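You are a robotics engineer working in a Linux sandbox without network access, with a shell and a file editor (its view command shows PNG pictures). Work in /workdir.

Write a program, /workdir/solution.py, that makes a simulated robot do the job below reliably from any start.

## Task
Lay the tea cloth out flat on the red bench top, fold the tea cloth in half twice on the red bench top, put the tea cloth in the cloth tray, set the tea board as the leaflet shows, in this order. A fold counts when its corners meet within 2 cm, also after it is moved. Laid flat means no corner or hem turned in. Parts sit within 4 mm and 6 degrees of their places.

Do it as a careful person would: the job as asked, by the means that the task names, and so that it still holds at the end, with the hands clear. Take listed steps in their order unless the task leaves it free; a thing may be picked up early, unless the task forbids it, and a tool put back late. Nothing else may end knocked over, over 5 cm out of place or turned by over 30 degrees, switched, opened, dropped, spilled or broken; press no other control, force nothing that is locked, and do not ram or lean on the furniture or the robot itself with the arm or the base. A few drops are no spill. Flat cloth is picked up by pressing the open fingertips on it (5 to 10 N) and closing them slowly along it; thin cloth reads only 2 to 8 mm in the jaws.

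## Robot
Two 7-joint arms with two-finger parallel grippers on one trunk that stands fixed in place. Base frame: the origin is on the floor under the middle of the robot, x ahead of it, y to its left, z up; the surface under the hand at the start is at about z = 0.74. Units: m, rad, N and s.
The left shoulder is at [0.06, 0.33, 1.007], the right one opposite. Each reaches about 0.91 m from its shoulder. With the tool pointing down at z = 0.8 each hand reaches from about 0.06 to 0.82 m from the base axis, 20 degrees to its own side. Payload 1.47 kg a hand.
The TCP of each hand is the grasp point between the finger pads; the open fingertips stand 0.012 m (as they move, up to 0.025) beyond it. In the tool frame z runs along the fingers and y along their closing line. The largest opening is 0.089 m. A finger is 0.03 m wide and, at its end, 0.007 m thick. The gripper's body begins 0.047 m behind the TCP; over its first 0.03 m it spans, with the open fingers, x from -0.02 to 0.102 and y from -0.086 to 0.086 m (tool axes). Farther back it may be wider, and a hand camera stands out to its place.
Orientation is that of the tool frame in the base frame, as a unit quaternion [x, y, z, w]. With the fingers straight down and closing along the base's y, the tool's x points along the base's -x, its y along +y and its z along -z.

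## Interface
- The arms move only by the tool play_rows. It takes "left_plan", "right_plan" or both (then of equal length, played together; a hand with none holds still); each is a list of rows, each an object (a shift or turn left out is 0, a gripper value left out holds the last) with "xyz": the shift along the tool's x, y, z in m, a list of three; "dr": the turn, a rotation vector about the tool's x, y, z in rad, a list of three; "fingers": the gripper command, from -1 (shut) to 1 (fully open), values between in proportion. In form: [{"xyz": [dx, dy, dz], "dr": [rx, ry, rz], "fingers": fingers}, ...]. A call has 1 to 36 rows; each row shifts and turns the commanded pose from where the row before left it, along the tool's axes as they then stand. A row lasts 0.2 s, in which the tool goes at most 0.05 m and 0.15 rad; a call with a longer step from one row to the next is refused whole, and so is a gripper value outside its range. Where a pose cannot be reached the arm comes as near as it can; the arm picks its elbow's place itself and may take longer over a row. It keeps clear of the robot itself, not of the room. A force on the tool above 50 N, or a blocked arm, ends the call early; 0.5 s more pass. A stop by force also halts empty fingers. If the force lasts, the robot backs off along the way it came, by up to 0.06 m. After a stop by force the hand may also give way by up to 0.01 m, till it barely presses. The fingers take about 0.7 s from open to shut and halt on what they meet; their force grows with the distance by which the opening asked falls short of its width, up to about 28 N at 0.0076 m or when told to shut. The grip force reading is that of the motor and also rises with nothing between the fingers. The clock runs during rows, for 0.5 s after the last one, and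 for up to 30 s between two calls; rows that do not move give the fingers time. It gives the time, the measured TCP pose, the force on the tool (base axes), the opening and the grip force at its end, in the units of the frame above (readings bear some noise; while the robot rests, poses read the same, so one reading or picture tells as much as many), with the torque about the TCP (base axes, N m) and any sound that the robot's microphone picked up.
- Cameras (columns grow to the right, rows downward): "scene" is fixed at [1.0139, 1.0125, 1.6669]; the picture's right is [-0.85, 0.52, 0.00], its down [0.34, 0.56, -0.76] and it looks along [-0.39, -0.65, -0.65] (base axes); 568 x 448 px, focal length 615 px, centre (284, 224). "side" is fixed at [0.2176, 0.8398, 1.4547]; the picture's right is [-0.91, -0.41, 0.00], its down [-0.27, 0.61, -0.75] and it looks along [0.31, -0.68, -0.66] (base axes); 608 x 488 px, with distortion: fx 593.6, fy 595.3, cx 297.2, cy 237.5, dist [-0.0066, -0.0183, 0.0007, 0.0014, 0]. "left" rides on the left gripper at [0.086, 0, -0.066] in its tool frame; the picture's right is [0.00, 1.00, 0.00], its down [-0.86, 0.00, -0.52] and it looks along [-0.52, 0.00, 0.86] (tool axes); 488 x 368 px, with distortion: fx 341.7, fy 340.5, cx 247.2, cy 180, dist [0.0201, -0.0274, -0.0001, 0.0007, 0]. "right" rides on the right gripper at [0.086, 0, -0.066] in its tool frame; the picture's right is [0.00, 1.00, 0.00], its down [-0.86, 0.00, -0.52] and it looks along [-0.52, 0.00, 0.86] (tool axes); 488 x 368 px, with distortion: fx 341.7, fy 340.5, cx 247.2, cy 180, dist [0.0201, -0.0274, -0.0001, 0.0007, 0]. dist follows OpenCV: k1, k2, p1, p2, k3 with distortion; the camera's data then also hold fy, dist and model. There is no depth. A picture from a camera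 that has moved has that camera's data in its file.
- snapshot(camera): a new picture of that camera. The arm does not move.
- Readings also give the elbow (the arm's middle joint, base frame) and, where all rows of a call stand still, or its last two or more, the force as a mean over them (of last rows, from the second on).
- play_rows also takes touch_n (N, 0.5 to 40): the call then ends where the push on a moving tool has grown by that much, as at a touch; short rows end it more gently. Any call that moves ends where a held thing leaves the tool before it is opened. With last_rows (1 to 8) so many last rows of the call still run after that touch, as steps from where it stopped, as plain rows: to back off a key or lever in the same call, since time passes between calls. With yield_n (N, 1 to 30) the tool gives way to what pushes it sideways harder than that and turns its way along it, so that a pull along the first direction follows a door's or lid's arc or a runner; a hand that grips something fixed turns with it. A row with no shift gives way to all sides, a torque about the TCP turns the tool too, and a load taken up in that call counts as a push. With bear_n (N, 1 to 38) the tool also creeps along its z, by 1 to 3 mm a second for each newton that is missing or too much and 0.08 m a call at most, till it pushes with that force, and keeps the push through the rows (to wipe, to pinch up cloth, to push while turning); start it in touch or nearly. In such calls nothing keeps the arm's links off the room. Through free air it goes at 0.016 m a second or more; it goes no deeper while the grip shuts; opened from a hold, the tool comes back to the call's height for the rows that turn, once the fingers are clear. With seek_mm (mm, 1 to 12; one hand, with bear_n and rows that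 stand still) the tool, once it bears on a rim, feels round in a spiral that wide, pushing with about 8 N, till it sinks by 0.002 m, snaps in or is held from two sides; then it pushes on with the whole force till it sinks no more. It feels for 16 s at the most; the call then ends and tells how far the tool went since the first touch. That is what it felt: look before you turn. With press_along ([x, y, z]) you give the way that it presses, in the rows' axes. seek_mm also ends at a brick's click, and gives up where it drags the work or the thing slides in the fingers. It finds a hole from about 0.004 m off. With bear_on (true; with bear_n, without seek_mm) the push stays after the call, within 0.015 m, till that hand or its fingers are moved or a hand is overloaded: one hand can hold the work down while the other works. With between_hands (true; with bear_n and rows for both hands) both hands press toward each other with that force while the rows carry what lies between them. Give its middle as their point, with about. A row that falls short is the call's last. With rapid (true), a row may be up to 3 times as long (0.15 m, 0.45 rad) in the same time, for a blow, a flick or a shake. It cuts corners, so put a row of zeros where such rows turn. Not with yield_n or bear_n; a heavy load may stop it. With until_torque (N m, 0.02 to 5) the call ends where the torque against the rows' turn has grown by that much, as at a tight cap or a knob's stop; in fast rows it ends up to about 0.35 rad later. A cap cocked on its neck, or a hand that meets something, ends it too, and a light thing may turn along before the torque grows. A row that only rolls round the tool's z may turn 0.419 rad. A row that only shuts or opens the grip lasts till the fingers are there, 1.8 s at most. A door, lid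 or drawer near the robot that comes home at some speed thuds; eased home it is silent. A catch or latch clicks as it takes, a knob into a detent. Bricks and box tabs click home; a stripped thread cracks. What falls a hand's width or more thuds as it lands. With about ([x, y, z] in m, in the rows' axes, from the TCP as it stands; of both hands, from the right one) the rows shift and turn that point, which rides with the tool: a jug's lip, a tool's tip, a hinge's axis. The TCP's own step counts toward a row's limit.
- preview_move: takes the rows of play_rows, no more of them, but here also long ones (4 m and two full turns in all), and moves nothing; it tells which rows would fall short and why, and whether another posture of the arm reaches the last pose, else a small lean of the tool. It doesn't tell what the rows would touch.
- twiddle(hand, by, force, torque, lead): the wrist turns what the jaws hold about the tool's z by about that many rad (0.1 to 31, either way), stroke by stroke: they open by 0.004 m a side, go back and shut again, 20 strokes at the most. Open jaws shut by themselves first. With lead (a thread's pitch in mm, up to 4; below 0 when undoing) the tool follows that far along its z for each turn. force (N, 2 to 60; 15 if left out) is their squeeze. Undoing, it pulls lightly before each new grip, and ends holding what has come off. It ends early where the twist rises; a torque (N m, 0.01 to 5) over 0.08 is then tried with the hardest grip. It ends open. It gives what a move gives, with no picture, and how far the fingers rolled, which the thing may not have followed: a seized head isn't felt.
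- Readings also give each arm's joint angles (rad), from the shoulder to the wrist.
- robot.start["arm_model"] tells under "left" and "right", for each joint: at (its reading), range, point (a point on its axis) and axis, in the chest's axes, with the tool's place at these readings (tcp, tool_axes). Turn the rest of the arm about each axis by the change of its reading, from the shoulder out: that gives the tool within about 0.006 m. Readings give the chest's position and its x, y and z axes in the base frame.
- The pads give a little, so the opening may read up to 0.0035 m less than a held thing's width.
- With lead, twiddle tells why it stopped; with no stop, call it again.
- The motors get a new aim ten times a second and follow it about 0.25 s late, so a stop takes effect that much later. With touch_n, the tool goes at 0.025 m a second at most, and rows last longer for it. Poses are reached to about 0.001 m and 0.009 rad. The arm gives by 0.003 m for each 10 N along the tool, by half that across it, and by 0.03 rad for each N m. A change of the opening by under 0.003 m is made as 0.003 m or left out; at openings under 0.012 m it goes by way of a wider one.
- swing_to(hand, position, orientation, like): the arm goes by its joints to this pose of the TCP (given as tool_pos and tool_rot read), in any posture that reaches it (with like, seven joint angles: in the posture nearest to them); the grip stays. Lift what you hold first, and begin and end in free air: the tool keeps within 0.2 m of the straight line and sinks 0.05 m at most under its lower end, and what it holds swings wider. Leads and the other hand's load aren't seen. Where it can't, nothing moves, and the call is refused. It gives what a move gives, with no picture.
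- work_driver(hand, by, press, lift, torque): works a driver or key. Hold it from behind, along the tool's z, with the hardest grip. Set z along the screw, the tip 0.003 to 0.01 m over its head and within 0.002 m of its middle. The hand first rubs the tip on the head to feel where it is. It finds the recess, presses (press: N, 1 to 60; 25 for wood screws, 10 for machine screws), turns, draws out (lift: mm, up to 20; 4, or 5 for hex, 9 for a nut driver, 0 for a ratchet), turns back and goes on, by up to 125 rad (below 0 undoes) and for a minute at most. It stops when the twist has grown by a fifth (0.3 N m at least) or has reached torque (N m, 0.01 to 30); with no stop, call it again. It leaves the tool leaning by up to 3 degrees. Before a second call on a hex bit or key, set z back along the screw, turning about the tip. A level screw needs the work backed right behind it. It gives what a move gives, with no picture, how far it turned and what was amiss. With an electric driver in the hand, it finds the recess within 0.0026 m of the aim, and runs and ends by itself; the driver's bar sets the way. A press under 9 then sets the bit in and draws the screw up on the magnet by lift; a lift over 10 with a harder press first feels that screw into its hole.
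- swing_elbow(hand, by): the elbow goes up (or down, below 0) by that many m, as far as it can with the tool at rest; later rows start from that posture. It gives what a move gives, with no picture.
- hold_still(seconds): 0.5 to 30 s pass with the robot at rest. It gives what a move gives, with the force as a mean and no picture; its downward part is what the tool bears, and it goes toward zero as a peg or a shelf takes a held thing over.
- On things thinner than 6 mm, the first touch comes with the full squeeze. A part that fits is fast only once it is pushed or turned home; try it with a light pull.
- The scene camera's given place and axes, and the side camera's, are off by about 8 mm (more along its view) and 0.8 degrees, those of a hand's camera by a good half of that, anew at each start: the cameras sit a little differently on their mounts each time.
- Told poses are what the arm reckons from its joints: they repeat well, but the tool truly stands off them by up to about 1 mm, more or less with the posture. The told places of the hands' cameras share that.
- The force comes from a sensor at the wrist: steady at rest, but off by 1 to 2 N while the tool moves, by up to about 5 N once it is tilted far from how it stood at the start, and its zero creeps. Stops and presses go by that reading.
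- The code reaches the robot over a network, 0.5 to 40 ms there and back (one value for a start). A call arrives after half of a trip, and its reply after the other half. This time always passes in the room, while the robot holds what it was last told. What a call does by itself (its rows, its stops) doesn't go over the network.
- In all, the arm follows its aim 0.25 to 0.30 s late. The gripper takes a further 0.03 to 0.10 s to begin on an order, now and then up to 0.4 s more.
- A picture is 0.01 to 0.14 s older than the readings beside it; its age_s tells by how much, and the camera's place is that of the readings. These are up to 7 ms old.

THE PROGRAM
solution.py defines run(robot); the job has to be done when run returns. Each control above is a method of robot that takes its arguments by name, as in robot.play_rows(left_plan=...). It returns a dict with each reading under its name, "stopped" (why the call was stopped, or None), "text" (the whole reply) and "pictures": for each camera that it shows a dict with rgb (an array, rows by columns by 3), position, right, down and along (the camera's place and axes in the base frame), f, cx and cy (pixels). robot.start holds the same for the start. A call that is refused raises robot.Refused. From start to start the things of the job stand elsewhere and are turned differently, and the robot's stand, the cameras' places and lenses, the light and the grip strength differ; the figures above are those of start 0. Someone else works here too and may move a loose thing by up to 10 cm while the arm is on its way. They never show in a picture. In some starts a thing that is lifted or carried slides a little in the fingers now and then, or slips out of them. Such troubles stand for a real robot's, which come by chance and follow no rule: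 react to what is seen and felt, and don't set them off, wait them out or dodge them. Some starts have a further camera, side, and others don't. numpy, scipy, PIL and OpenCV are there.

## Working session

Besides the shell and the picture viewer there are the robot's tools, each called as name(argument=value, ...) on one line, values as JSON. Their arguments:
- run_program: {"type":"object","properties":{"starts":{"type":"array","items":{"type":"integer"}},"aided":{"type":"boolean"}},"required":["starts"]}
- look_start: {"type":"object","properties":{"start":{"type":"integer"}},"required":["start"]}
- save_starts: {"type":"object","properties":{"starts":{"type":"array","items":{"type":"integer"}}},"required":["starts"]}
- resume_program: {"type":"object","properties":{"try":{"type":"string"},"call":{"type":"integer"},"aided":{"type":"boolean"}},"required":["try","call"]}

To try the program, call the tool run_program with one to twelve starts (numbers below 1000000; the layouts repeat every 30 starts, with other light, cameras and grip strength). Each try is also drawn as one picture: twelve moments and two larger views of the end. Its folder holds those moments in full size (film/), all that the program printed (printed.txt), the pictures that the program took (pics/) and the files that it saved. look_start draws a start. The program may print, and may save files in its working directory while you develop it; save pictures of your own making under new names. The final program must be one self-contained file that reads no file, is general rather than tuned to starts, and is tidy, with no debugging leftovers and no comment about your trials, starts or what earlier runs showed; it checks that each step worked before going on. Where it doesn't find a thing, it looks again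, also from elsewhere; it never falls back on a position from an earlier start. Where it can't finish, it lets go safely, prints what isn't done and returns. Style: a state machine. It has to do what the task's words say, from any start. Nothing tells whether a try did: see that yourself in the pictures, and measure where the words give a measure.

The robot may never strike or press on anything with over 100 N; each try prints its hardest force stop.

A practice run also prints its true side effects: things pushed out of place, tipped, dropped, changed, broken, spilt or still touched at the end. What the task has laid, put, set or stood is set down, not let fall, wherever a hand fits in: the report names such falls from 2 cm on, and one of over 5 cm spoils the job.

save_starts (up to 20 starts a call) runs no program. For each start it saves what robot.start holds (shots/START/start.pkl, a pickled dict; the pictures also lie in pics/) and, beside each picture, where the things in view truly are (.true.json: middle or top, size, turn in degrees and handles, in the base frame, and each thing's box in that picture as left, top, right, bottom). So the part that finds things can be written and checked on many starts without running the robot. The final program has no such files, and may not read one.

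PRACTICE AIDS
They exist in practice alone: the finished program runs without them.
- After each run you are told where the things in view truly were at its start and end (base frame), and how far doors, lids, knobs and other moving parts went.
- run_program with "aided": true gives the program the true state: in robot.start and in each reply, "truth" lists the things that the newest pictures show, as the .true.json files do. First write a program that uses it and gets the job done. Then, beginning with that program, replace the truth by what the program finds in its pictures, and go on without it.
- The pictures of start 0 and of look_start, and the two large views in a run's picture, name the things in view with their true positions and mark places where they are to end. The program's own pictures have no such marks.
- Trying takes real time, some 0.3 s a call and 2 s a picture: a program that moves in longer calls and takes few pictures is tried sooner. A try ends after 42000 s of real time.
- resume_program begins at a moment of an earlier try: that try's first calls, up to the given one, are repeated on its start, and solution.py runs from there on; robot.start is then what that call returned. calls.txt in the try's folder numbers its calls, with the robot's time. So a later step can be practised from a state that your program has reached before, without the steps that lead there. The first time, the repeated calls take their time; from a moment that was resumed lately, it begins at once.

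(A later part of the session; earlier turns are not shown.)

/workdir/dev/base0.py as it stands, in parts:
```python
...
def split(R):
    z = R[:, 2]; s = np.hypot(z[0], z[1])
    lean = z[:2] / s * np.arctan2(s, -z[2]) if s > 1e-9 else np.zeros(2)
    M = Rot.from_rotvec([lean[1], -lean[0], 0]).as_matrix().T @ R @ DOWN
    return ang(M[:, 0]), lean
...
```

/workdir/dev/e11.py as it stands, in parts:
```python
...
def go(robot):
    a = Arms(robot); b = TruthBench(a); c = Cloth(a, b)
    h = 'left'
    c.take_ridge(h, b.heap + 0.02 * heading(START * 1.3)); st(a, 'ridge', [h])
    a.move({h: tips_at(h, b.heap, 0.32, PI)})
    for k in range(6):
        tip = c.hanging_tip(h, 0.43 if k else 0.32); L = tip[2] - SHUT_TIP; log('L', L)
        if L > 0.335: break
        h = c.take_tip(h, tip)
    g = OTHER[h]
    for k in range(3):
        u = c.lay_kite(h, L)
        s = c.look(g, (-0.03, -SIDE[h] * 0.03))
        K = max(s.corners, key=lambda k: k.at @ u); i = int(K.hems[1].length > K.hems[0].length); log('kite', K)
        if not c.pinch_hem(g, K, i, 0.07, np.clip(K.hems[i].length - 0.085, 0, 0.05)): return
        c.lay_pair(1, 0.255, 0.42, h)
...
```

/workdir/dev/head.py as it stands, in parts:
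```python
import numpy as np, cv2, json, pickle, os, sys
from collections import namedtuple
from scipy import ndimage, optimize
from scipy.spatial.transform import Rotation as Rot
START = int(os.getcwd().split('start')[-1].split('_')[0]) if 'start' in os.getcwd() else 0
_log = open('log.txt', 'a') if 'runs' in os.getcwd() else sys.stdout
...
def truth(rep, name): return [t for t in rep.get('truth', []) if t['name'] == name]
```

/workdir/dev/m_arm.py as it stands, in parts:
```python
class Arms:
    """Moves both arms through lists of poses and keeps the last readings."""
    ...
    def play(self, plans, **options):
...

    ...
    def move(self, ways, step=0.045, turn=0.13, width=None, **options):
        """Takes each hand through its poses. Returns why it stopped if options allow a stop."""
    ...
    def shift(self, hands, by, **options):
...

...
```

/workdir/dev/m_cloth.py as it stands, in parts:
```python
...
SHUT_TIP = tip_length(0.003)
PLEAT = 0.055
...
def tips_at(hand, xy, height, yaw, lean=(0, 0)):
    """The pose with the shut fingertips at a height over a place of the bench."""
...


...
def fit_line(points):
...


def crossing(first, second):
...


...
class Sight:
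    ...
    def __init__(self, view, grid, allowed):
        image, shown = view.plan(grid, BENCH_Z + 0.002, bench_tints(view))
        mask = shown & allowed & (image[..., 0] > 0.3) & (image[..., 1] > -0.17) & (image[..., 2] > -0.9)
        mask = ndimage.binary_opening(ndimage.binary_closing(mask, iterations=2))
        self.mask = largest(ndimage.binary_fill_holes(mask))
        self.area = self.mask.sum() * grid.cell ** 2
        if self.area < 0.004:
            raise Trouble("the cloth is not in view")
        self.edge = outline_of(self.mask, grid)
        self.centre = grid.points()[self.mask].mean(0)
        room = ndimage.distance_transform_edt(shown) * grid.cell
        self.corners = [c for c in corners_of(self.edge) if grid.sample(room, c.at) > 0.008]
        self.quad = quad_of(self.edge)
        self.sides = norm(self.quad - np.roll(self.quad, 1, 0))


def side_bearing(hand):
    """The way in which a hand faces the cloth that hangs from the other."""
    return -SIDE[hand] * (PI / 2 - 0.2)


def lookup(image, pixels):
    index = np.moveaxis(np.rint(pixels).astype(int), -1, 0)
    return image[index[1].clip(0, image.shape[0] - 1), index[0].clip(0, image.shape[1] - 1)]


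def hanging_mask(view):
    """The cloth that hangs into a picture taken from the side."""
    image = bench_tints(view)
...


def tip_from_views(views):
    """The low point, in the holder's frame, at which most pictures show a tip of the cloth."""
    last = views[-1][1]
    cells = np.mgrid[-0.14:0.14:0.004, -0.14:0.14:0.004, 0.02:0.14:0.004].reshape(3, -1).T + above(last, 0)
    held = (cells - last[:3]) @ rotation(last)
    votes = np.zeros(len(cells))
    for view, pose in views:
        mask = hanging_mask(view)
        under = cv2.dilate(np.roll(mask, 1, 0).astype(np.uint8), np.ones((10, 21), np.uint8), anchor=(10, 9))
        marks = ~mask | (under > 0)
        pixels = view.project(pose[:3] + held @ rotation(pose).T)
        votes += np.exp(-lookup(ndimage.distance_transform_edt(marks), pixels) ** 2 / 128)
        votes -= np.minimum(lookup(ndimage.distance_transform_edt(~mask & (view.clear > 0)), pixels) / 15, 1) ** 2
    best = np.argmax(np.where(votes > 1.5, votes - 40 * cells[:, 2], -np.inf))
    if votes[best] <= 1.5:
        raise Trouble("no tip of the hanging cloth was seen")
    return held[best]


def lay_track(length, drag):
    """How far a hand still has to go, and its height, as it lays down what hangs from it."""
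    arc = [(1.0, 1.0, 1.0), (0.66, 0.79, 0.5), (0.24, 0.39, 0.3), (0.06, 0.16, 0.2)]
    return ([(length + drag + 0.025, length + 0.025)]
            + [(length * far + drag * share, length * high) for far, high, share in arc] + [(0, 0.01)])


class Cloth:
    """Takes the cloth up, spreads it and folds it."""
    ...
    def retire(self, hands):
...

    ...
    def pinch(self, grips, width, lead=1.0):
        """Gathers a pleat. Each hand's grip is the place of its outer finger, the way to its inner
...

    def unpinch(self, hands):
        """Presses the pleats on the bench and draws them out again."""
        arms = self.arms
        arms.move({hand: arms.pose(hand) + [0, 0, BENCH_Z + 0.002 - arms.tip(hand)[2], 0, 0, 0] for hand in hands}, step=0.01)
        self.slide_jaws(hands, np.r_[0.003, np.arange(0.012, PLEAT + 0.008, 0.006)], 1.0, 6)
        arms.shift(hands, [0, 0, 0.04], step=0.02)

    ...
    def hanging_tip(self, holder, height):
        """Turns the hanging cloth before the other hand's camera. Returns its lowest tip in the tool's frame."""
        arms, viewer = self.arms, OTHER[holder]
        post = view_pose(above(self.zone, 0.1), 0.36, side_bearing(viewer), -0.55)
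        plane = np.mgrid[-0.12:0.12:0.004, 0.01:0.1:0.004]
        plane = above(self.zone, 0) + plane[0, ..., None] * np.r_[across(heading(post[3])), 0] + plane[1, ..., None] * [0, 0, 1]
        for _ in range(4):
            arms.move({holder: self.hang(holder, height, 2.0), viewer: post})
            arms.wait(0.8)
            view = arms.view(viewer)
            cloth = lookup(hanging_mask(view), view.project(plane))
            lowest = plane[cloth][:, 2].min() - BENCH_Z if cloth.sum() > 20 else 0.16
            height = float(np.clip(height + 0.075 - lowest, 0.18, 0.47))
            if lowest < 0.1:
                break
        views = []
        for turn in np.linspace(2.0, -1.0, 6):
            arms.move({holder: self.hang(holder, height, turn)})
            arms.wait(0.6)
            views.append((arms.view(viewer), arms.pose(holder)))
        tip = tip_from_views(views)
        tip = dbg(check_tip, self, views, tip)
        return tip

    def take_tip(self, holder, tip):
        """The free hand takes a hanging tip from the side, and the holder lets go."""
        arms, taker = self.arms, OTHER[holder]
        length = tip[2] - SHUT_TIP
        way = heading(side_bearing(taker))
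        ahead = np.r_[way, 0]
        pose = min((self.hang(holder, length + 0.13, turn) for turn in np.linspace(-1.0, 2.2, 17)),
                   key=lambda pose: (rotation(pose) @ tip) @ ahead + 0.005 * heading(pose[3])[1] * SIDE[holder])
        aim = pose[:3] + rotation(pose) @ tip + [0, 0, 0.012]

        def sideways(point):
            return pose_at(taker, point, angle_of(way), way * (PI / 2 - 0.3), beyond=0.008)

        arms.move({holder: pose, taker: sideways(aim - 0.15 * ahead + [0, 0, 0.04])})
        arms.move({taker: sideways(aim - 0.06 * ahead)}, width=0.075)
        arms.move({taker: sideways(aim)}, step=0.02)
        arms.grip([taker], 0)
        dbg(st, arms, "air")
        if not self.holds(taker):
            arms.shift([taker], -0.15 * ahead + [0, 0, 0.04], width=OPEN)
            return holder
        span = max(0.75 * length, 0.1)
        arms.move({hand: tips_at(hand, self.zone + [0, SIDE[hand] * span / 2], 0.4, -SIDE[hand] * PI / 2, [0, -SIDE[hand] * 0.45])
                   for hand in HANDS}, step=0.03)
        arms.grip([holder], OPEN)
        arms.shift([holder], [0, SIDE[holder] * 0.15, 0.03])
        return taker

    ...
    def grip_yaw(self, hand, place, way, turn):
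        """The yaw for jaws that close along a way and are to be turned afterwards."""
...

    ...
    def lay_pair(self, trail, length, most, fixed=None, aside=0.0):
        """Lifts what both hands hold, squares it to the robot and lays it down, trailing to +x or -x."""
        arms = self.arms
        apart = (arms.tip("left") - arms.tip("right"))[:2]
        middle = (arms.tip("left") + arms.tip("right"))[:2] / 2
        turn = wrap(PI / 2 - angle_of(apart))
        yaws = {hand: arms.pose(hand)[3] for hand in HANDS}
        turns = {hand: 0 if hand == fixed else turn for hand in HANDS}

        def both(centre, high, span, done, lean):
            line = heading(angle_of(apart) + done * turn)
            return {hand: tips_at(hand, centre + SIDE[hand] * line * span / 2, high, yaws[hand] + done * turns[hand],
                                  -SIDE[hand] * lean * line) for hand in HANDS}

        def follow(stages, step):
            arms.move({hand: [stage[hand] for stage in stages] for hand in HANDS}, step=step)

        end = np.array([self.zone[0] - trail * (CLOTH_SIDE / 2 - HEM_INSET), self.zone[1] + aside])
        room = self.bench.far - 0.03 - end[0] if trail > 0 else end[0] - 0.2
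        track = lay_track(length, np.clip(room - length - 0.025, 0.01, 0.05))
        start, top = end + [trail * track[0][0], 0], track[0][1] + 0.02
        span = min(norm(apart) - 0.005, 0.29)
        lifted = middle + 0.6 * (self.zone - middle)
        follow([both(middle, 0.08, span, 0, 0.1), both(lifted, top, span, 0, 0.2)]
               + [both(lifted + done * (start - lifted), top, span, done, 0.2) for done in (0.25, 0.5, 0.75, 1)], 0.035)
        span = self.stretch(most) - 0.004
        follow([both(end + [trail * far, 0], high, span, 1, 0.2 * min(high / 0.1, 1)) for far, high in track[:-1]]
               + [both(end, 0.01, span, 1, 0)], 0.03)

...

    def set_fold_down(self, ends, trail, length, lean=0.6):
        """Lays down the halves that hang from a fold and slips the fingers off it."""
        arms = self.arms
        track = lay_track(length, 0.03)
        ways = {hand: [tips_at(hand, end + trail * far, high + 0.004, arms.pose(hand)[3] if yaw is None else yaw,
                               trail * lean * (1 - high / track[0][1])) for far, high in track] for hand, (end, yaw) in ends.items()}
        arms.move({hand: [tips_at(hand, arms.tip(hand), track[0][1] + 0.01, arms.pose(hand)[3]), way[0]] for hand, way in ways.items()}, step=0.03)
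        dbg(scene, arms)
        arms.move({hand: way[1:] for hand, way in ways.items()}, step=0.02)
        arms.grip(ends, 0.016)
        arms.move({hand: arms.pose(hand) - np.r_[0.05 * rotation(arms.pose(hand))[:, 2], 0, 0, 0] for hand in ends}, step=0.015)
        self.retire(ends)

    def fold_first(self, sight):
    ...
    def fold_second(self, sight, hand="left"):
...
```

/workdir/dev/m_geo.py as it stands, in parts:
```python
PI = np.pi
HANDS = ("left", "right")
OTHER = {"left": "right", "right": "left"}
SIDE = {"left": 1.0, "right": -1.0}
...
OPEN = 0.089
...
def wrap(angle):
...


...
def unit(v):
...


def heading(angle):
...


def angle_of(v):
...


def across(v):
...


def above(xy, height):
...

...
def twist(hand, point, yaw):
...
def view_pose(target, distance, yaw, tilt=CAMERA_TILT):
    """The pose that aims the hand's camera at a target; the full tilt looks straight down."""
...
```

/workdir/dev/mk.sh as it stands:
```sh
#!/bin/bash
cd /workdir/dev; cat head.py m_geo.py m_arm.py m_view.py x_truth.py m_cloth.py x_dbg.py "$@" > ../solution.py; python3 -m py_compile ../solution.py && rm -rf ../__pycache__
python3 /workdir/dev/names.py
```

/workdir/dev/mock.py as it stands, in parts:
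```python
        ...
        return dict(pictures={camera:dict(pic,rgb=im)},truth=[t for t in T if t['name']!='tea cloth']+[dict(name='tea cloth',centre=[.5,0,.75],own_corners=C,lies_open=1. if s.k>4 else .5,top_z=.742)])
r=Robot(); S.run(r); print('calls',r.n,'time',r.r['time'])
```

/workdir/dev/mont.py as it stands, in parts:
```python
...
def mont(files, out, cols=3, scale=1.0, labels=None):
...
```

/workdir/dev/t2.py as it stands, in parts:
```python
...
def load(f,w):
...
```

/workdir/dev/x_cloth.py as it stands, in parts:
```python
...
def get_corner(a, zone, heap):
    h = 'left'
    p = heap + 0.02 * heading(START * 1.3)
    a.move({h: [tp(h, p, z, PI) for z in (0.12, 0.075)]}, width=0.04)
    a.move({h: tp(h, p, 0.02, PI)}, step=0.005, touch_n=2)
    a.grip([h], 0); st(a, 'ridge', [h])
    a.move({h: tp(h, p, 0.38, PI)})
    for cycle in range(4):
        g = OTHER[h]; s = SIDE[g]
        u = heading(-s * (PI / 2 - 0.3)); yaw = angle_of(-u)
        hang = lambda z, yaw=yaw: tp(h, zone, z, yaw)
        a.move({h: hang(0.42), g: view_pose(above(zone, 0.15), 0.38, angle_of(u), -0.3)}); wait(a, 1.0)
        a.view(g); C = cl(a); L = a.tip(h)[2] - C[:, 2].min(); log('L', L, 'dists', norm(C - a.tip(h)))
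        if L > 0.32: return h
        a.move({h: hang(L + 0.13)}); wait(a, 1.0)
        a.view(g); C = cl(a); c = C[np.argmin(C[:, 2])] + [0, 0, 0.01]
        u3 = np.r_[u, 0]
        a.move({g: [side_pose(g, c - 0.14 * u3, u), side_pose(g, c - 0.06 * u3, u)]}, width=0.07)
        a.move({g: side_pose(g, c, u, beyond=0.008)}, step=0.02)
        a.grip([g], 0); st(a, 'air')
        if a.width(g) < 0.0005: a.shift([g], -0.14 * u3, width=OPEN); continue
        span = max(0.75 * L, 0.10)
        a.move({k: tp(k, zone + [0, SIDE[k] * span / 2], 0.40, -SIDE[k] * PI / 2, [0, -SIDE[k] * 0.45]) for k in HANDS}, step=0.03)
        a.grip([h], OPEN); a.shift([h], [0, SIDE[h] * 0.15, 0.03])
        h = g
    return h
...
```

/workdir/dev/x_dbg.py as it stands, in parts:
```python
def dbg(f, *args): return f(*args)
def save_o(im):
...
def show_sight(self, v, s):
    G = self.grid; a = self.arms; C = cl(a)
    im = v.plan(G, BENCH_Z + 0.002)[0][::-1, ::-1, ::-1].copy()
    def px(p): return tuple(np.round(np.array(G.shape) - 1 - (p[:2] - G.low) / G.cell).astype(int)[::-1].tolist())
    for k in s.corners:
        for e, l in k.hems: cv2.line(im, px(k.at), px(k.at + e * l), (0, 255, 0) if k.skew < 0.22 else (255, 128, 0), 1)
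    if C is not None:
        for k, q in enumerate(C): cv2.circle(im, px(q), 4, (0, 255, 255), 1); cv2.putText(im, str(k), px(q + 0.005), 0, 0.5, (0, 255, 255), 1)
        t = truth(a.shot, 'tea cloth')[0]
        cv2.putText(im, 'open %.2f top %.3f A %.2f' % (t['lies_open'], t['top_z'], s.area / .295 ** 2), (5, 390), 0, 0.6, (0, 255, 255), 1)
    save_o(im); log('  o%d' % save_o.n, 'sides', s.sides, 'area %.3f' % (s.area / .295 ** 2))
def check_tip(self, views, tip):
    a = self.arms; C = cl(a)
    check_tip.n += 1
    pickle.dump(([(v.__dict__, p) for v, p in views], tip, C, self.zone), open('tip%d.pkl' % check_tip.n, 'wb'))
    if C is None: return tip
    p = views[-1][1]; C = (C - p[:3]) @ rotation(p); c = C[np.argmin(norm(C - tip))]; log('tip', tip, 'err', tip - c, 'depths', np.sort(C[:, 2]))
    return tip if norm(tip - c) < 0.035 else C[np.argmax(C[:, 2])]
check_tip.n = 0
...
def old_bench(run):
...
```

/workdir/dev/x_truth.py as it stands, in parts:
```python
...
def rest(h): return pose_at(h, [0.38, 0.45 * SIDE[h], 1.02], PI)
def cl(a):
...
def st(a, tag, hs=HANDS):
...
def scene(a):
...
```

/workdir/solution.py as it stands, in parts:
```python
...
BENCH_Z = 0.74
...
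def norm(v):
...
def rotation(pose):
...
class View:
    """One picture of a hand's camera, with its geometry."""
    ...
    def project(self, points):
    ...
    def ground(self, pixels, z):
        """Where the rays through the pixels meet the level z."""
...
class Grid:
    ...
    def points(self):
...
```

View /workdir/view/a.png

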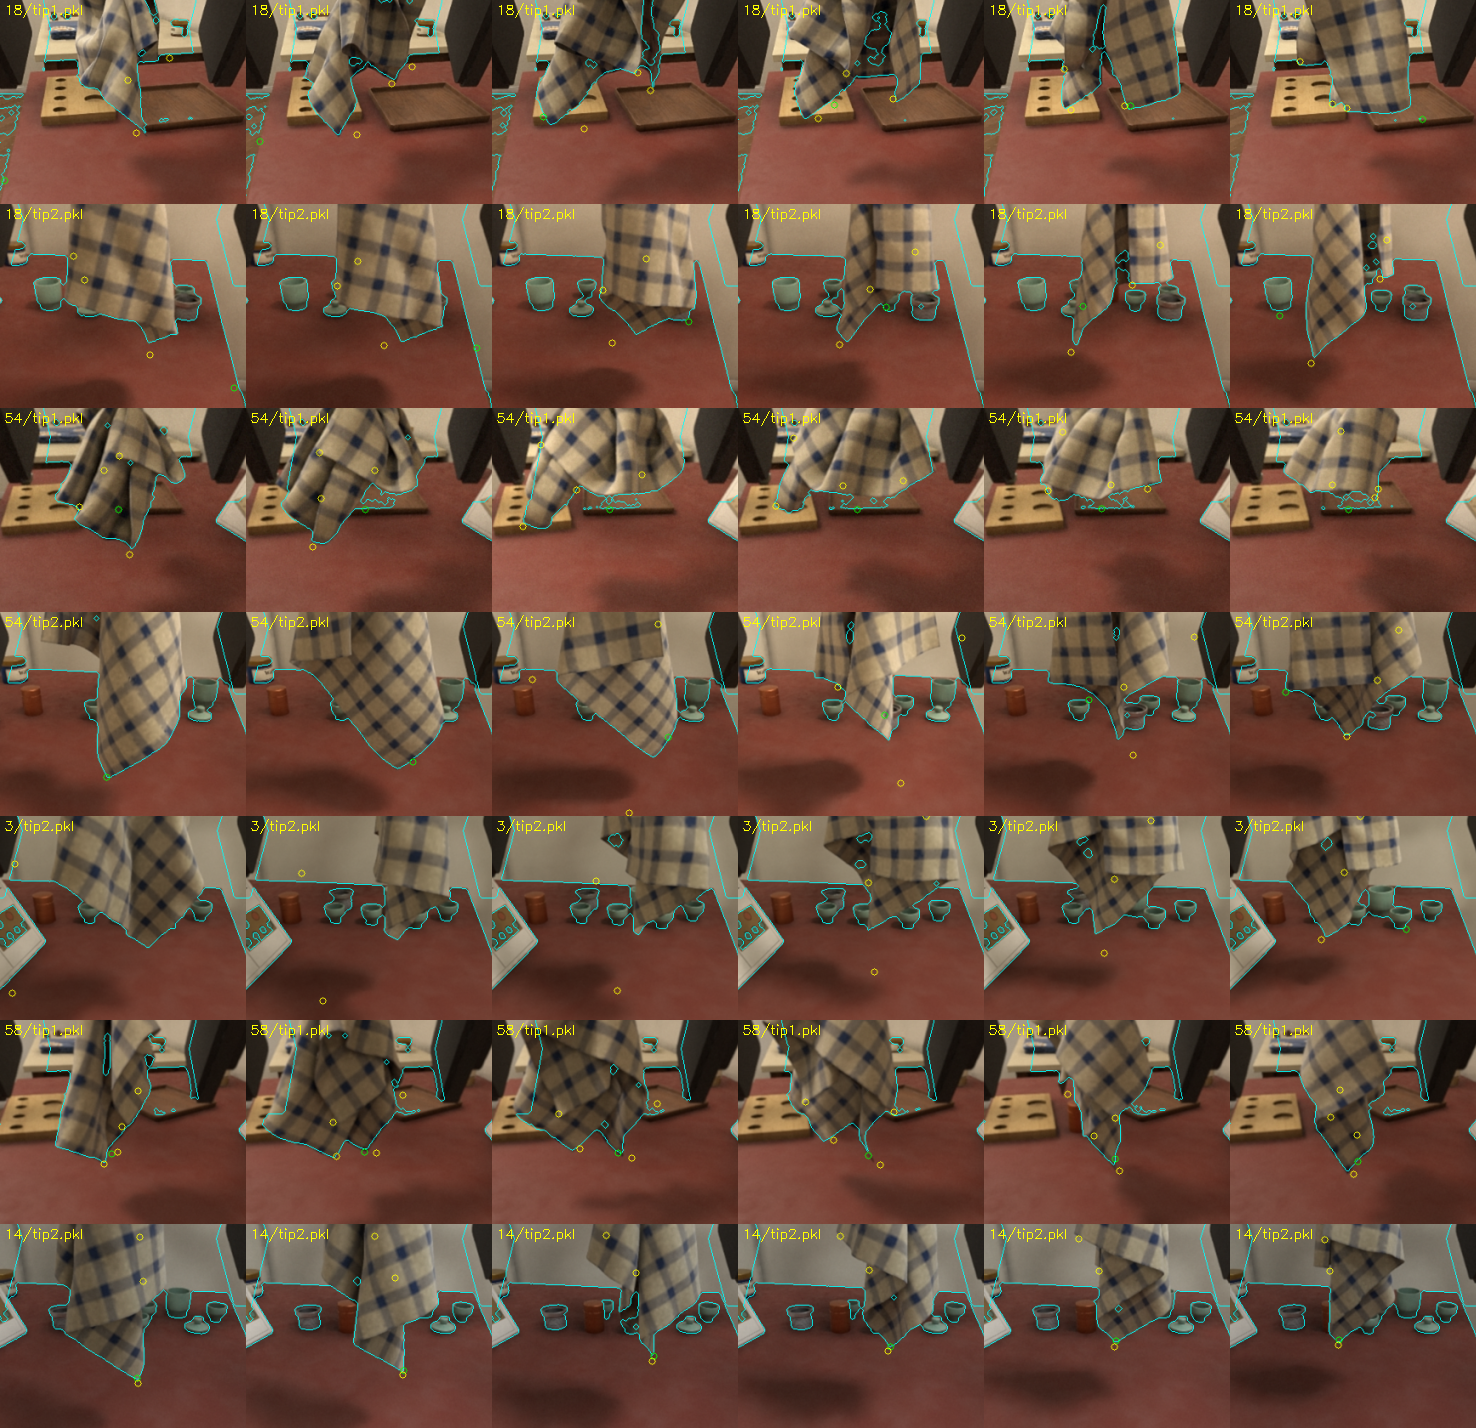

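```bash
cd /workdir; python3 - <<'E'
p='/workdir/dev/m_cloth.py'; s=open(p).read()
i=s.index("def tip_from_views"); j=s.index("def lay_track")
s=s[:i]+'''def hung_at(pose, offsets):
    """Where points of a hanging cloth are, given from the fingertips and turning with the hand."""
    return pose[:3] + SHUT_TIP * rotation(pose)[:, 2] + offsets @ Rot.from_euler("z", pose[3]).as_matrix().T


def tip_from_views(views, clear):
    """The low point of a hanging cloth at which most pictures show a tip before the clear bench."""
    cells = np.mgrid[-0.14:0.14:0.004, -0.14:0.14:0.004, 0.012:0.13:0.004].reshape(3, -1).T
    offsets = cells - [0, 0, hung_at(views[-1][1], np.zeros(3))[2] - BENCH_Z]
    votes = np.zeros(len(cells))
    for view, pose in views:
        mask = hanging_mask(view)
        under = cv2.dilate(np.roll(mask, 1, 0).astype(np.uint8), np.ones((10, 21), np.uint8), anchor=(10, 9))
        tips = np.argwhere(mask & (under == 0))[:, ::-1]
        tips = tips[clear(view.ground(tips, BENCH_Z))] if len(tips) else tips
        pixels = view.project(hung_at(pose, offsets))
        if len(tips):
            votes += np.exp(-spatial.KDTree(tips).query(pixels, distance_upper_bound=30)[0] ** 2 / 200)
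        votes -= np.minimum(lookup(ndimage.distance_transform_edt(~mask & (view.clear > 0)), pixels) / 20, 1) ** 2
    best = np.argmax(np.where(votes > 1.3, votes - 20 * cells[:, 2], -np.inf))
    dbg(log, "votes", votes[best], cells[best])
    return offsets[best] if votes[best] > 1.3 else None


'''+s[j:]
s=s.replace("tip = tip_from_views(views)","tip = tip_from_views(views, lambda points: abs(points[:, :2] - self.zone).max(1) < 0.22)")
s=s.replace("height + 0.075 - lowest","height + 0.055 - lowest").replace("0.01:0.1:0.004]","0.004:0.1:0.004]").replace("else 0.16\n","else 0.145\n").replace("np.clip(height + 0.055 - lowest, 0.18","np.clip(height + 0.055 - lowest, 0.16")
s=s.replace("length = tip[2] - SHUT_TIP","length = -tip[2]").replace("(rotation(pose) @ tip) @ ahead","hung_at(pose, tip) @ ahead").replace("aim = pose[:3] + rotation(pose) @ tip +","aim = hung_at(pose, tip) +")
s=s.replace("Returns its lowest tip in the tool's frame.","Returns its lowest tip.")
open(p,'w').write(s)
p='/workdir/dev/x_dbg.py'; s=open(p).read()
s=s.replace("C = (C - p[:3]) @ rotation(p); c","C = (C - hung_at(p, np.zeros(3))) @ Rot.from_euler('z', p[3]).as_matrix(); tip = np.zeros(3) if tip is None else tip; c").replace("np.sort(C[:, 2]))","np.sort(-C[:, 2]))").replace("C[np.argmax(C[:, 2])]","C[np.argmin(C[:, 2])]")
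open(p,'w').write(s)
p='/workdir/dev/e11.py'; s=open(p).read()
s=s.replace("L = tip[2] - SHUT_TIP","L = -tip[2]").replace("L > 0.335","L > 0.315")
open(p,'w').write(s)
E
sed -i 's/^from scipy import ndimage, optimize/from scipy import ndimage, optimize, spatial/' dev/head.py; dev/mk.sh e11.py
cat > dev/tipshow.py <<'E'
import sys,glob,pickle,os; sys.path.insert(0,'/workdir'); sys.path.insert(0,'/workdir/dev')
import solution as S, numpy as np, cv2
from mont import mont
def mk(d):
    v=S.View.__new__(S.View); v.__dict__.update(d); return v
ims=[];L=[]
for f in sys.argv[2:]:
    views,tip,C,zone=pickle.load(open(f,'rb')); views=[(mk(d),p) for d,p in views]
    print(f[5:],end=' ')
    tip=S.tip_from_views(views,lambda P:abs(P[:,:2]-zone).max(1)<.22); p=views[-1][1]
    C=(C-S.hung_at(p,np.zeros(3)))@S.Rot.from_euler('z',p[3]).as_matrix()
    if tip is None: tip=np.zeros(3)
    c=C[np.argmin(S.norm(C-tip))]; print('     err',tip-c,'rank',(C[:,2]<c[2]).sum())
    for v,p in views:
        im=v.rgb[...,::-1].copy()
        for q,col in [(tip,(0,255,0))]+[(c,(0,255,255)) for c in C]: cv2.circle(im,tuple(int(x) for x in v.project(S.hung_at(p,q))),4,col,1)
        ims.append(im[::-1,::-1][40:280,100:390].copy()); L.append(f.split('start')[1])
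mont(ims,'/workdir/view/a.png',6,float(sys.argv[1]),L)
E
python3 dev/tipshow.py 0.85 runs/017*/tip*.pkl | paste - -
python3 - <<'E'
import sys,glob,cv2; sys.path.insert(0,'/workdir/dev'); from mont import mont
I=[]
for s,k,(y,x) in [(14,3,(230,70)),(14,4,(90,130)),(14,5,(90,130)),(14,6,(90,120)),(18,7,(250,280)),(18,8,(250,280)),(54,4,(250,280)),(54,5,(260,130))]:
    I.append(cv2.resize(cv2.imread(f'/workdir/runs/017_start{s}/o0{k}.png')[y-50:y+70,x-60:x+60],None,fx=3,fy=3,interpolation=cv2.INTER_CUBIC))
mont(I,'/workdir/view/a.png',4,1)
E
```

```text
017_start14/tip1.pkl votes 1.685589053929049 [ .036 -.032  .1  ]	     err [-0.002  0.009  0.004] rank 0
017_start14/tip2.pkl votes 4.868730082679603 [.048 .02  .088]	     err [ 0.    -0.001  0.008] rank 0
017_start14/tip3.pkl votes 2.710300078688397 [ .04  -.012  .096]	     err [-0.002  0.003 -0.   ] rank 0
017_start18/tip1.pkl votes 1.7306121472423106 [ .072 -.124  .072]	     err [ 0.031 -0.143 -0.04 ] rank 0
017_start18/tip2.pkl votes 2.8762790621582788 [-.004  .052  .064]	     err [0.015 0.005 0.007] rank 0
017_start3/tip1.pkl votes 5.344891075727067 [-.016 -.036  .072]	     err [-0.023 -0.004  0.016] rank 0
017_start3/tip2.pkl votes 3.6579018370565115 [.024 .028 .096]	     err [-0.005 -0.008  0.007] rank 0
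017_start3/tip3.pkl votes 3.2123795231775936 [.02  .028 .1  ]	     err [-0.017 -0.009  0.014] rank 0
017_start54/tip1.pkl votes 1.988501436609317 [.088 .008 .128]	     err [-0.013  0.004 -0.003] rank 0
017_start54/tip2.pkl votes 4.521745411028008 [.048 .008 .076]	     err [-0.006 -0.     0.003] rank 0
017_start58/tip1.pkl votes 4.054720454720271 [-.012 -.012  .08 ]	     err [ 0.016 -0.011  0.003] rank 0
017_start58/tip2.pkl votes 5.944155785808498 [ .032 -.012  .092]	     err [-0.001 -0.003  0.001] rank 0
017_start8/tip1.pkl votes 5.68198215501415 [-.008 -.004  .064]	     err [ 0.001 -0.008  0.006] rank 0
017_start8/tip2.pkl votes 5.649273355751294 [-.012  .004  .068]	     err [-0.006  0.005  0.001] rank 0
```

View /workdir/view/a.png

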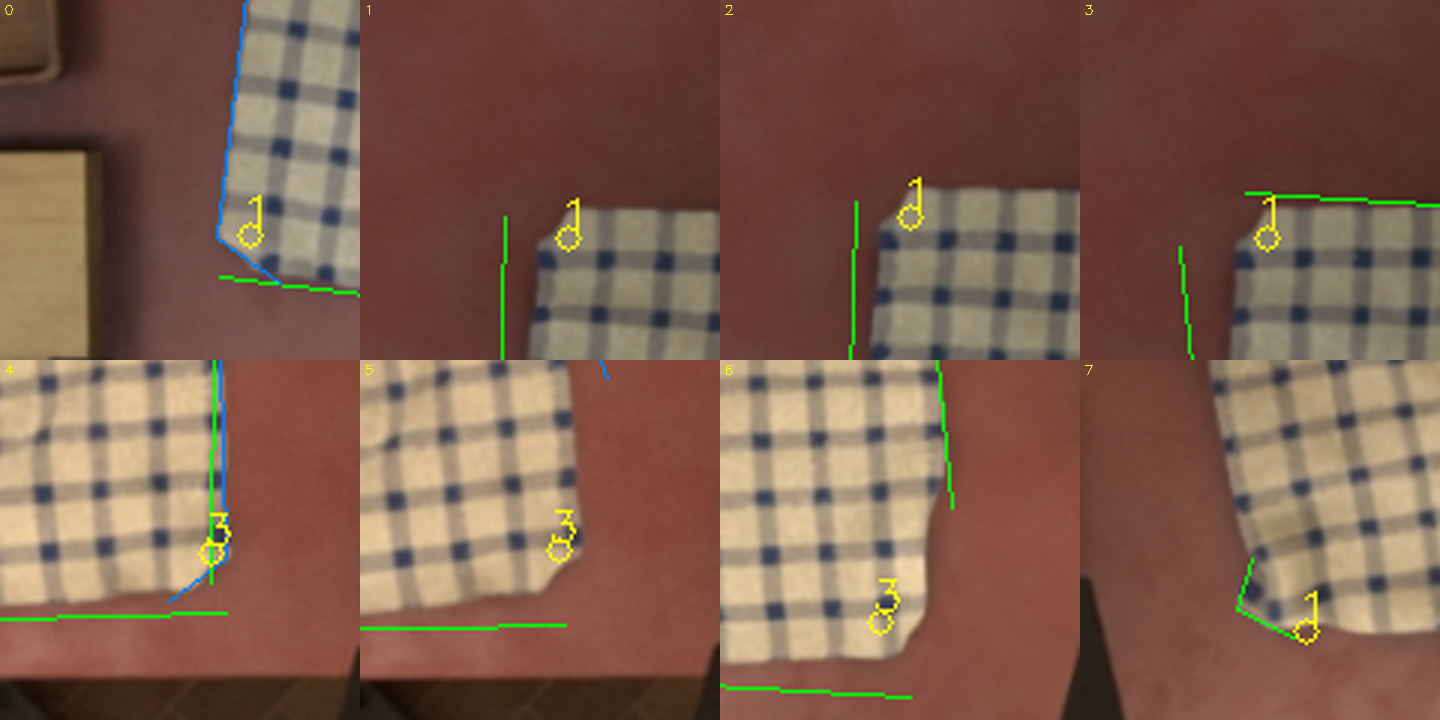

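```bash
cd /workdir
for s in 54 8 3 14; do echo "== $s"; grep -n "snapshot" runs/017_start$s/calls.txt | tail -5 | cut -c1-100; tail -1 runs/017_start$s/calls.txt | cut -c1-100; done; grep -E "^pair" runs/017_start{54,18,14}/log.txt | sed -E 's/([0-9]\.?[0-9]{3})[0-9]+/\1/g; s/array//g' | cut -c1-170
```

```text
== 54
91:91 147.0 s snapshot
106:106 184.3 s snapshot
121:121 227.3 s snapshot
136:136 270.7 s snapshot
151:151 309.6 s snapshot
152 312.2 s play_rows
== 8
84:84 121.0 s snapshot
97:97 156.5 s snapshot
112:112 194.3 s snapshot
127:127 235.7 s snapshot
142:142 275.4 s snapshot
148 292.1 s play_rows
== 3
135:135 216.8 s snapshot
150:150 254.7 s snapshot
165:165 294.1 s snapshot
180:180 332.6 s snapshot
195:195 375.4 s snapshot
196 378.4 s play_rows
== 14
128:128 192.1 s snapshot
143:143 231.2 s snapshot
158:158 274.6 s snapshot
173:173 312.7 s snapshot
188:188 350.2 s snapshot
189 353.8 s play_rows
runs/017_start54/log.txt:pair {'left': (([.63  .174]) ([-1.    -.015]) 1.585) 'right': (([.358 .17 ]) ([1.    .015]) -1.555)} 1.0
runs/017_start54/log.txt:pair {'left': (([.605 .159]) ([-.997  .071]) 1.499) 'right': (([.345 .178]) ([ .997 -.071]) -1.642)} 1.0
runs/017_start54/log.txt:pair {'left': (([.364 .162]) ([-.051 -.999]) 3.090) 'right': (([ .351 -.094]) ([.051 .999]) 3.090)} 1.0
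runs/017_start18/log.txt:pair {'left': (([.425 .084]) ([ .209 -.978]) 3.351) 'right': (([ .481 -.18 ]) ([-.209  .978]) 3.351)} 1.0
runs/017_start18/log.txt:pair {'left': (([.632 .107]) ([-.025 -1.   ]) 3.116) 'right': (([ .625 -.169]) ([.025 1.   ]) 3.116)} -1.0
runs/017_start18/log.txt:pair {'left': (([.669 .105]) ([ .025 -1.   ]) 3.166) 'right': (([ .676 -.166]) ([-.025  1.   ]) 3.166)} -1.0
runs/017_start14/log.txt:pair {'left': (([ .357 -.1  ]) ([ .998 -.067]) 1.503) 'right': (([ .626 -.119]) ([-.998  .067]) 4.645)} 1.0
runs/017_start14/log.txt:pair {'left': (([.352 .122]) ([ .007 -1.   ]) 3.148) 'right': (([ .354 -.154]) ([-.007  1.   ]) 3.148)} 1.0
runs/017_start14/log.txt:pair {'left': (([.358 .126]) ([-.015 -1.   ]) 3.126) 'right': (([ .354 -.151]) ([.015 1.   ]) 3.126)} 1.0
```

```bash
cd /workdir; python3 - <<'E'
p='/workdir/dev/m_cloth.py'; s=open(p).read()
s=s.replace('''        self.sides = norm(self.quad - np.roll(self.quad, 1, 0))
''','''        self.sides = norm(self.quad - np.roll(self.quad, 1, 0))
        self.tips, self.cuts = zip(*[self.corner_near(i) for i in range(4)])
        self.tips, self.cuts = np.array(self.tips), np.array(self.cuts)

    def corner_near(self, i):
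        """Where the hems at a corner of the quad meet, and how far short of that the cloth ends."""
        corner = self.quad[i]
        out = unit(unit(corner - self.quad[i - 1]) + unit(corner - self.quad[i - 3]))
        at = np.argmax(self.edge @ out)
        lines = [fit_line(self.edge[(at + way * np.arange(14, 34)) % len(self.edge)]) for way in (1, -1)]
        if abs(lines[0][1] @ lines[1][1]) > 0.6:
            return self.edge[at], 0.05
        tip = crossing(*lines)
        return tip, (tip - self.edge[at]) @ out
''')
s=s.replace('''    def set_fold_down(''','''    def pull_apart(self, first, second, by):
        """Presses on two places of the cloth and draws them apart."""
        arms = self.arms
        places = dict(zip(HANDS, (first, second) if first[1] > second[1] else (second, first)))
        line = unit(places["left"] - places["right"])
        yaws = {hand: self.grip_yaw(hand, places[hand], across(line), 0) for hand in HANDS}
        arms.move({hand: [tips_at(hand, places[hand], z, yaws[hand]) for z in (0.1, 0.025)] for hand in HANDS}, width=0.016)
        for hand in HANDS:
            arms.shift([hand], [0, 0, -0.033], step=0.005, touch_n=2)
        count = int(by / 0.008) + 1
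        arms.play({hand: [{}] + [{"xyz": (rotation(arms.pose(hand)).T @ np.r_[SIDE[hand] * line * by / 2 / count, 0]).tolist()}] * count
                   for hand in HANDS}, bear_n=4)
        dbg(st, arms, "pulled")
        arms.move({hand: [arms.pose(hand) + [0, 0, z, 0, 0, 0] for z in (0.02, 0.1)] for hand in HANDS}, step=0.03)

    def smooth(self, sight):
        for i in (0, 1):
            first, second = sight.tips[i], sight.tips[i + 2]
            line = unit(second - first)
            self.pull_apart(first + 0.035 * line, second - 0.035 * line, np.clip(0.43 - norm(second - first), 0.012, 0.09))
            self.retire(HANDS)

    def set_fold_down(''')
s=s.replace("+ [both(end, 0.01, span, 1, 0)], 0.03)","+ [both(end, 0.028, span, 1, 0), both(end, 0.006, span - 0.03, 1, 0)], 0.03)")
s+='''
    def carry_to_tray(self, sight, fold_way, tray, tray_yaw, hand="left"):
        """Takes the folded cloth by its last fold and lays it into the tray."""
        arms = self.arms
        middles = (sight.quad + np.roll(sight.quad, 1, 0)) / 2
        fold = middles[np.argmin(middles @ fold_way)]
        way = unit(sight.quad.mean(0) - fold)
        half = norm(sight.quad.mean(0) - fold)
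        yaw = self.grip_yaw(hand, fold, way, 0)
        if not self.pinch({hand: (fold + 0.012 * way, way, yaw)}, PLEAT):
            return False
        turn = min((wrap(tray_yaw + k * PI / 2 - angle_of(way)) for k in range(4)),
                   key=lambda turn: max(abs(twist(hand, tray, yaw + turn)), 1.5) + 0.1 * abs(turn))
        trail = heading(angle_of(way) + turn)
        end = tray - trail * (half - 0.012 - PLEAT)
        length = 2 * half - 0.012 - PLEAT
        poses = [tips_at(hand, end + trail * far, high + 0.012, yaw + turn) for far, high in lay_track(length, 0.0)]
        arms.move({hand: [tips_at(hand, arms.tip(hand), 0.2, yaw), poses[0] + [0, 0, 0.06, 0, 0, 0], poses[0]]}, step=0.03)
        dbg(scene, arms)
        arms.move({hand: poses[1:]}, step=0.02)
        self.unpinch([hand], 0.008)
        self.retire([hand])
        return True
'''
s=s.replace("def unpinch(self, hands):","def unpinch(self, hands, floor=0.0):").replace("BENCH_Z + 0.002 - arms.tip(hand)[2]","BENCH_Z + floor + 0.002 - arms.tip(hand)[2]")
open(p,'w').write(s)
p='/workdir/dev/x_dbg.py'; s=open(p).read()
s=s.replace("'area %.3f' % (s.area / .295 ** 2))","'area %.3f' % (s.area / .295 ** 2), 'cuts', s.cuts, 'true', C is not None and norm(C - np.roll(C, 1, 0)), C is not None and norm(C[:2] - C[2:]))")
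open(p,'w').write(s)
E
cat > dev/e12.py <<'E'
def untuck(c, s, i):
    a = c.arms; tip = s.tips[i]; way = unit(s.centre - tip); h = 'left' if tip[1] > s.centre[1] else 'right'; g = OTHER[h]
    yaw = c.grip_yaw(h, tip, way, 0)
    c.pinch({h: (tip + way * 0.04, way, yaw)}, PLEAT); p = a.tip(h)[:2]
    a.move({h: tips_at(h, p, 0.07, yaw)})
    a.move({g: view_pose(above(p, 0.04), 0.25, side_bearing(g), -0.7)}, width=OPEN); a.view(g); cl(a); st(a, 'up', [h]); a.move({g: rest(g)})
    a.move({h: [tips_at(h, p - 0.02 * way, 0.04, yaw), tips_at(h, p + 0.04 * way, 0.004, yaw), tips_at(h, p, 0.004, yaw)]}, step=0.01)
    c.unpinch([h]); c.retire([h])
def go(robot):
    a = Arms(robot); b = old_bench('017_start%d' % START); c = Cloth(a, b)
    def look(d=0.53):
        s = c.look('left', distance=d); a.move({'left': rest('left')}); return s
    s = look()
    if START == 14:
        untuck(c, s, int(np.argmax(s.cuts))); s = look()
    c.smooth(s); s = look()
    if s.area < 0.96 * 0.295 ** 2: c.smooth(s); s = look()
    if not c.fold_first(s): return
    s = look(0.45)
    if not c.fold_second(s): return
    s = look(0.4)
    t = truth(b.W, 'cloth tray')[0]; tray = np.array(t['centre'][:2])
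    c.carry_to_tray(s, np.array([0, -1.0]), tray, np.radians(t['yaw']))
    a.move({'left': view_pose(above(tray, 0), 0.4, PI)}, width=OPEN); v = a.view('left'); cl(a); save_o(cv2.resize(v.rgb[::-1, ::-1, ::-1][:, 60:428], (400, 400)))
E
dev/mk.sh e12.py; sed -i "s/^r=Robot(); S.run(r)/S.START=n\nr=Robot(); S.run(r)/" dev/mock.py; python3 dev/mock.py 14 2>&1 | grep -E "GAP|Error|calls|line" | cut -c1-170 | tail
```

```text
calls 65 time 159.89999999999998
```

resume_program(try="runs/017_start54", call=107, aided=true)

```text
start 54: the program ran to its end; ended at 361 s after 73 calls; force stops 0; side effects: none; picture: runs/018_start54/film.png
truly, at the start (base frame, m): tea cloth middle [0.564, 0.074, 0.756], its own corners [[0.572, 0.166, 0.745], [0.509, 0.107, 0.742], [0.489, 0.039, 0.751], [0.618, 0.04, 0.741]], 25% lying open; red bench top top [0.675, 0.08, 0.74], turned -90.0 degrees; tray top [0.604, 0.427, 0.745], turned -98.0 degrees; tea board middle [0.38, 0.402, 0.751], turned -89.0 degrees; brewing pot middle [0.358, -0.353, 0.771], turned -105.0 degrees; leaf caddy middle [0.76, -0.22, 0.772], turned 23.0 degrees; tasting cup middle [0.332, 0.196, 0.759], turned 97.0 degrees; tasting cup middle [0.605, -0.215, 0.759], turned 14.0 degrees; tasting cup middle [0.357, 0.045, 0.759], turned -95.0 degrees; tasting cup middle [0.635, -0.443, 0.759], turned -17.0 degrees; tea strainer middle [0.478, -0.196, 0.762], turned -110.0 degrees; pot lid middle [0.369, -0.26, 0.755], turned 165.0 degrees; cloth tray middle [0.604, 0.427, 0.749], turned -98.0 degrees
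truly, at the end (base frame, m): tea cloth middle [0.601, 0.419, 0.754], its own corners [[0.513, 0.375, 0.752], [0.53, 0.371, 0.747], [0.542, 0.353, 0.746], [0.514, 0.38, 0.749]], 23% lying open; red bench top top [0.675, 0.08, 0.74], turned -90.0 degrees; tray top [0.604, 0.427, 0.745], turned -98.0 degrees; tea board middle [0.38, 0.402, 0.751], turned -89.0 degrees; brewing pot middle [0.358, -0.353, 0.771], turned -105.0 degrees; leaf caddy middle [0.76, -0.22, 0.772], turned 23.0 degrees; tasting cup middle [0.331, 0.582, 0.759], turned 166.0 degrees; tasting cup middle [0.605, -0.215, 0.759], turned 14.0 degrees; tasting cup middle [0.449, -0.275, 0.759], turned -123.0 degrees; tasting cup middle [0.635, -0.443, 0.759], turned -17.0 degrees; tea strainer middle [0.478, -0.196, 0.762], turned -110.0 degrees; pot lid middle [0.369, -0.26, 0.755], turned 165.0 degrees; cloth tray middle [0.604, 0.427, 0.749], turned -98.0 degrees
```

```bash
cd /workdir; ls -dt runs/* | head -2; d=$(ls -dt runs/* | head -1); cut -c1-230 $d/log.txt
```

```text
runs/018_start54
runs/017_start18
   cloth [[.36 -.098 .75] [.642 -.101 .747] [.642 .191 .741] [.348 .187 .741]] open .97 top .75
  o1 sides [.283 .283 .286 .29 ] area .944 cuts [ .006  .004 -.001  .006] true [.285 .282 .292 .294] [.404 .412]
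pulled t 203.7 | l [.369 .171 .742] F[ .9 -.9  3.5] w0.0156 | r [ .623 -.076  .742] F[-1.2  1.3  4.7] w0.0156 
pulled t 218.7 | l [.628 .176 .742] F[-1.7 -1.2  5.3] w0.0156 | r [ .375 -.083  .742] F[.8 1.1 3.9] w0.0156 
   cloth [[.357 -.105 .747] [.647 -.104 .746] [.65 .193 .741] [.354 .188 .741]] open .99 top .75
  o2 sides [.288 .286 .287 .288] area .960 cuts [.005 .005 .001 .005] true [.293 .29  .297 .296] [.418 .414]
pulled t 239.6 | l [.375 .167 .742] F[ .9 -1.   3.7] w0.0156 | r [ .629 -.083  .742] F[-1.4  1.4  4.1] w0.0156 
pulled t 253.0 | l [.629 .172 .742] F[-1.1 -.5  3.4] w0.0156 | r [ .379 -.085  .742] F[.7 1.  4.1] w0.0156 
   cloth [[.359 -.106 .747] [.652 -.108 .746] [.653 .189 .741] [.356 .188 .741]] open 1.0 top .749
  o3 sides [.287 .288 .289 .289] area .968 cuts [.006 .006 .003 .006] true [.294 .293 .297 .297] [.417 .419]
held t 279.9 | l [.506 .17  .762] F[-.5 -.3  .2] w0.0108 | r [ .506 -.088  .761] F[-.1  .7  .3] w0.0035 
   cloth [[.335 -.1 .779] [.356 -.095 .776] [.348 .197 .772] [.359 .192 .759]] open .12 top .909
   cloth [[.407 -.103 .746] [.409 -.094 .741] [.409 .201 .741] [.385 .192 .741]] open .54 top .762
  o4 sides [.158 .296 .137 .29 ] area .501 cuts [.009 .006 .007 .004] true [.296 .01  .295 .026] [.304 .287]
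held t 316.5 | l [.469 .05  .762] F[.2 .4 .4] w0.0035 
   cloth [[.425 -.097 .776] [.41 -.062 .78] [.422 -.044 .766] [.407 -.063 .78]] open .1 top .925
   cloth [[.39 -.001 .751] [.405 -.001 .748] [.423 .009 .741] [.389 .012 .745]] open .27 top .764
  o5 sides [.151 .149 .16  .145] area .265 cuts [.003 .006 .007 .005] true [.014 .015 .022 .034] [.036 .021]
held t 345.4 | l [.467 .073 .765] F[-.1  .4  .3] w0.0068 
   cloth [[.504 .313 .794] [.522 .329 .787] [.537 .34 .768] [.512 .324 .785]] open .1 top .884
   cloth [[.513 .375 .752] [.53 .371 .747] [.542 .353 .746] [.514 .38 .749]] open .23 top .783
```

```bash
cd /workdir; python3 - <<'E'
import sys,glob,cv2; sys.path.insert(0,'/workdir/dev'); from mont import mont
d='/workdir/runs/018_start54/'
I=[cv2.imread(f) for f in sorted(glob.glob(d+'o*.png'))[2:]]
I+=[cv2.resize(cv2.imread(f)[20:330,100:410],(400,400)) for f in sorted(glob.glob(d+'pics/*scene.png'))[-3:]]
mont(I,'/workdir/view/a.png',4,1)
E
```

```text
(no output)
```

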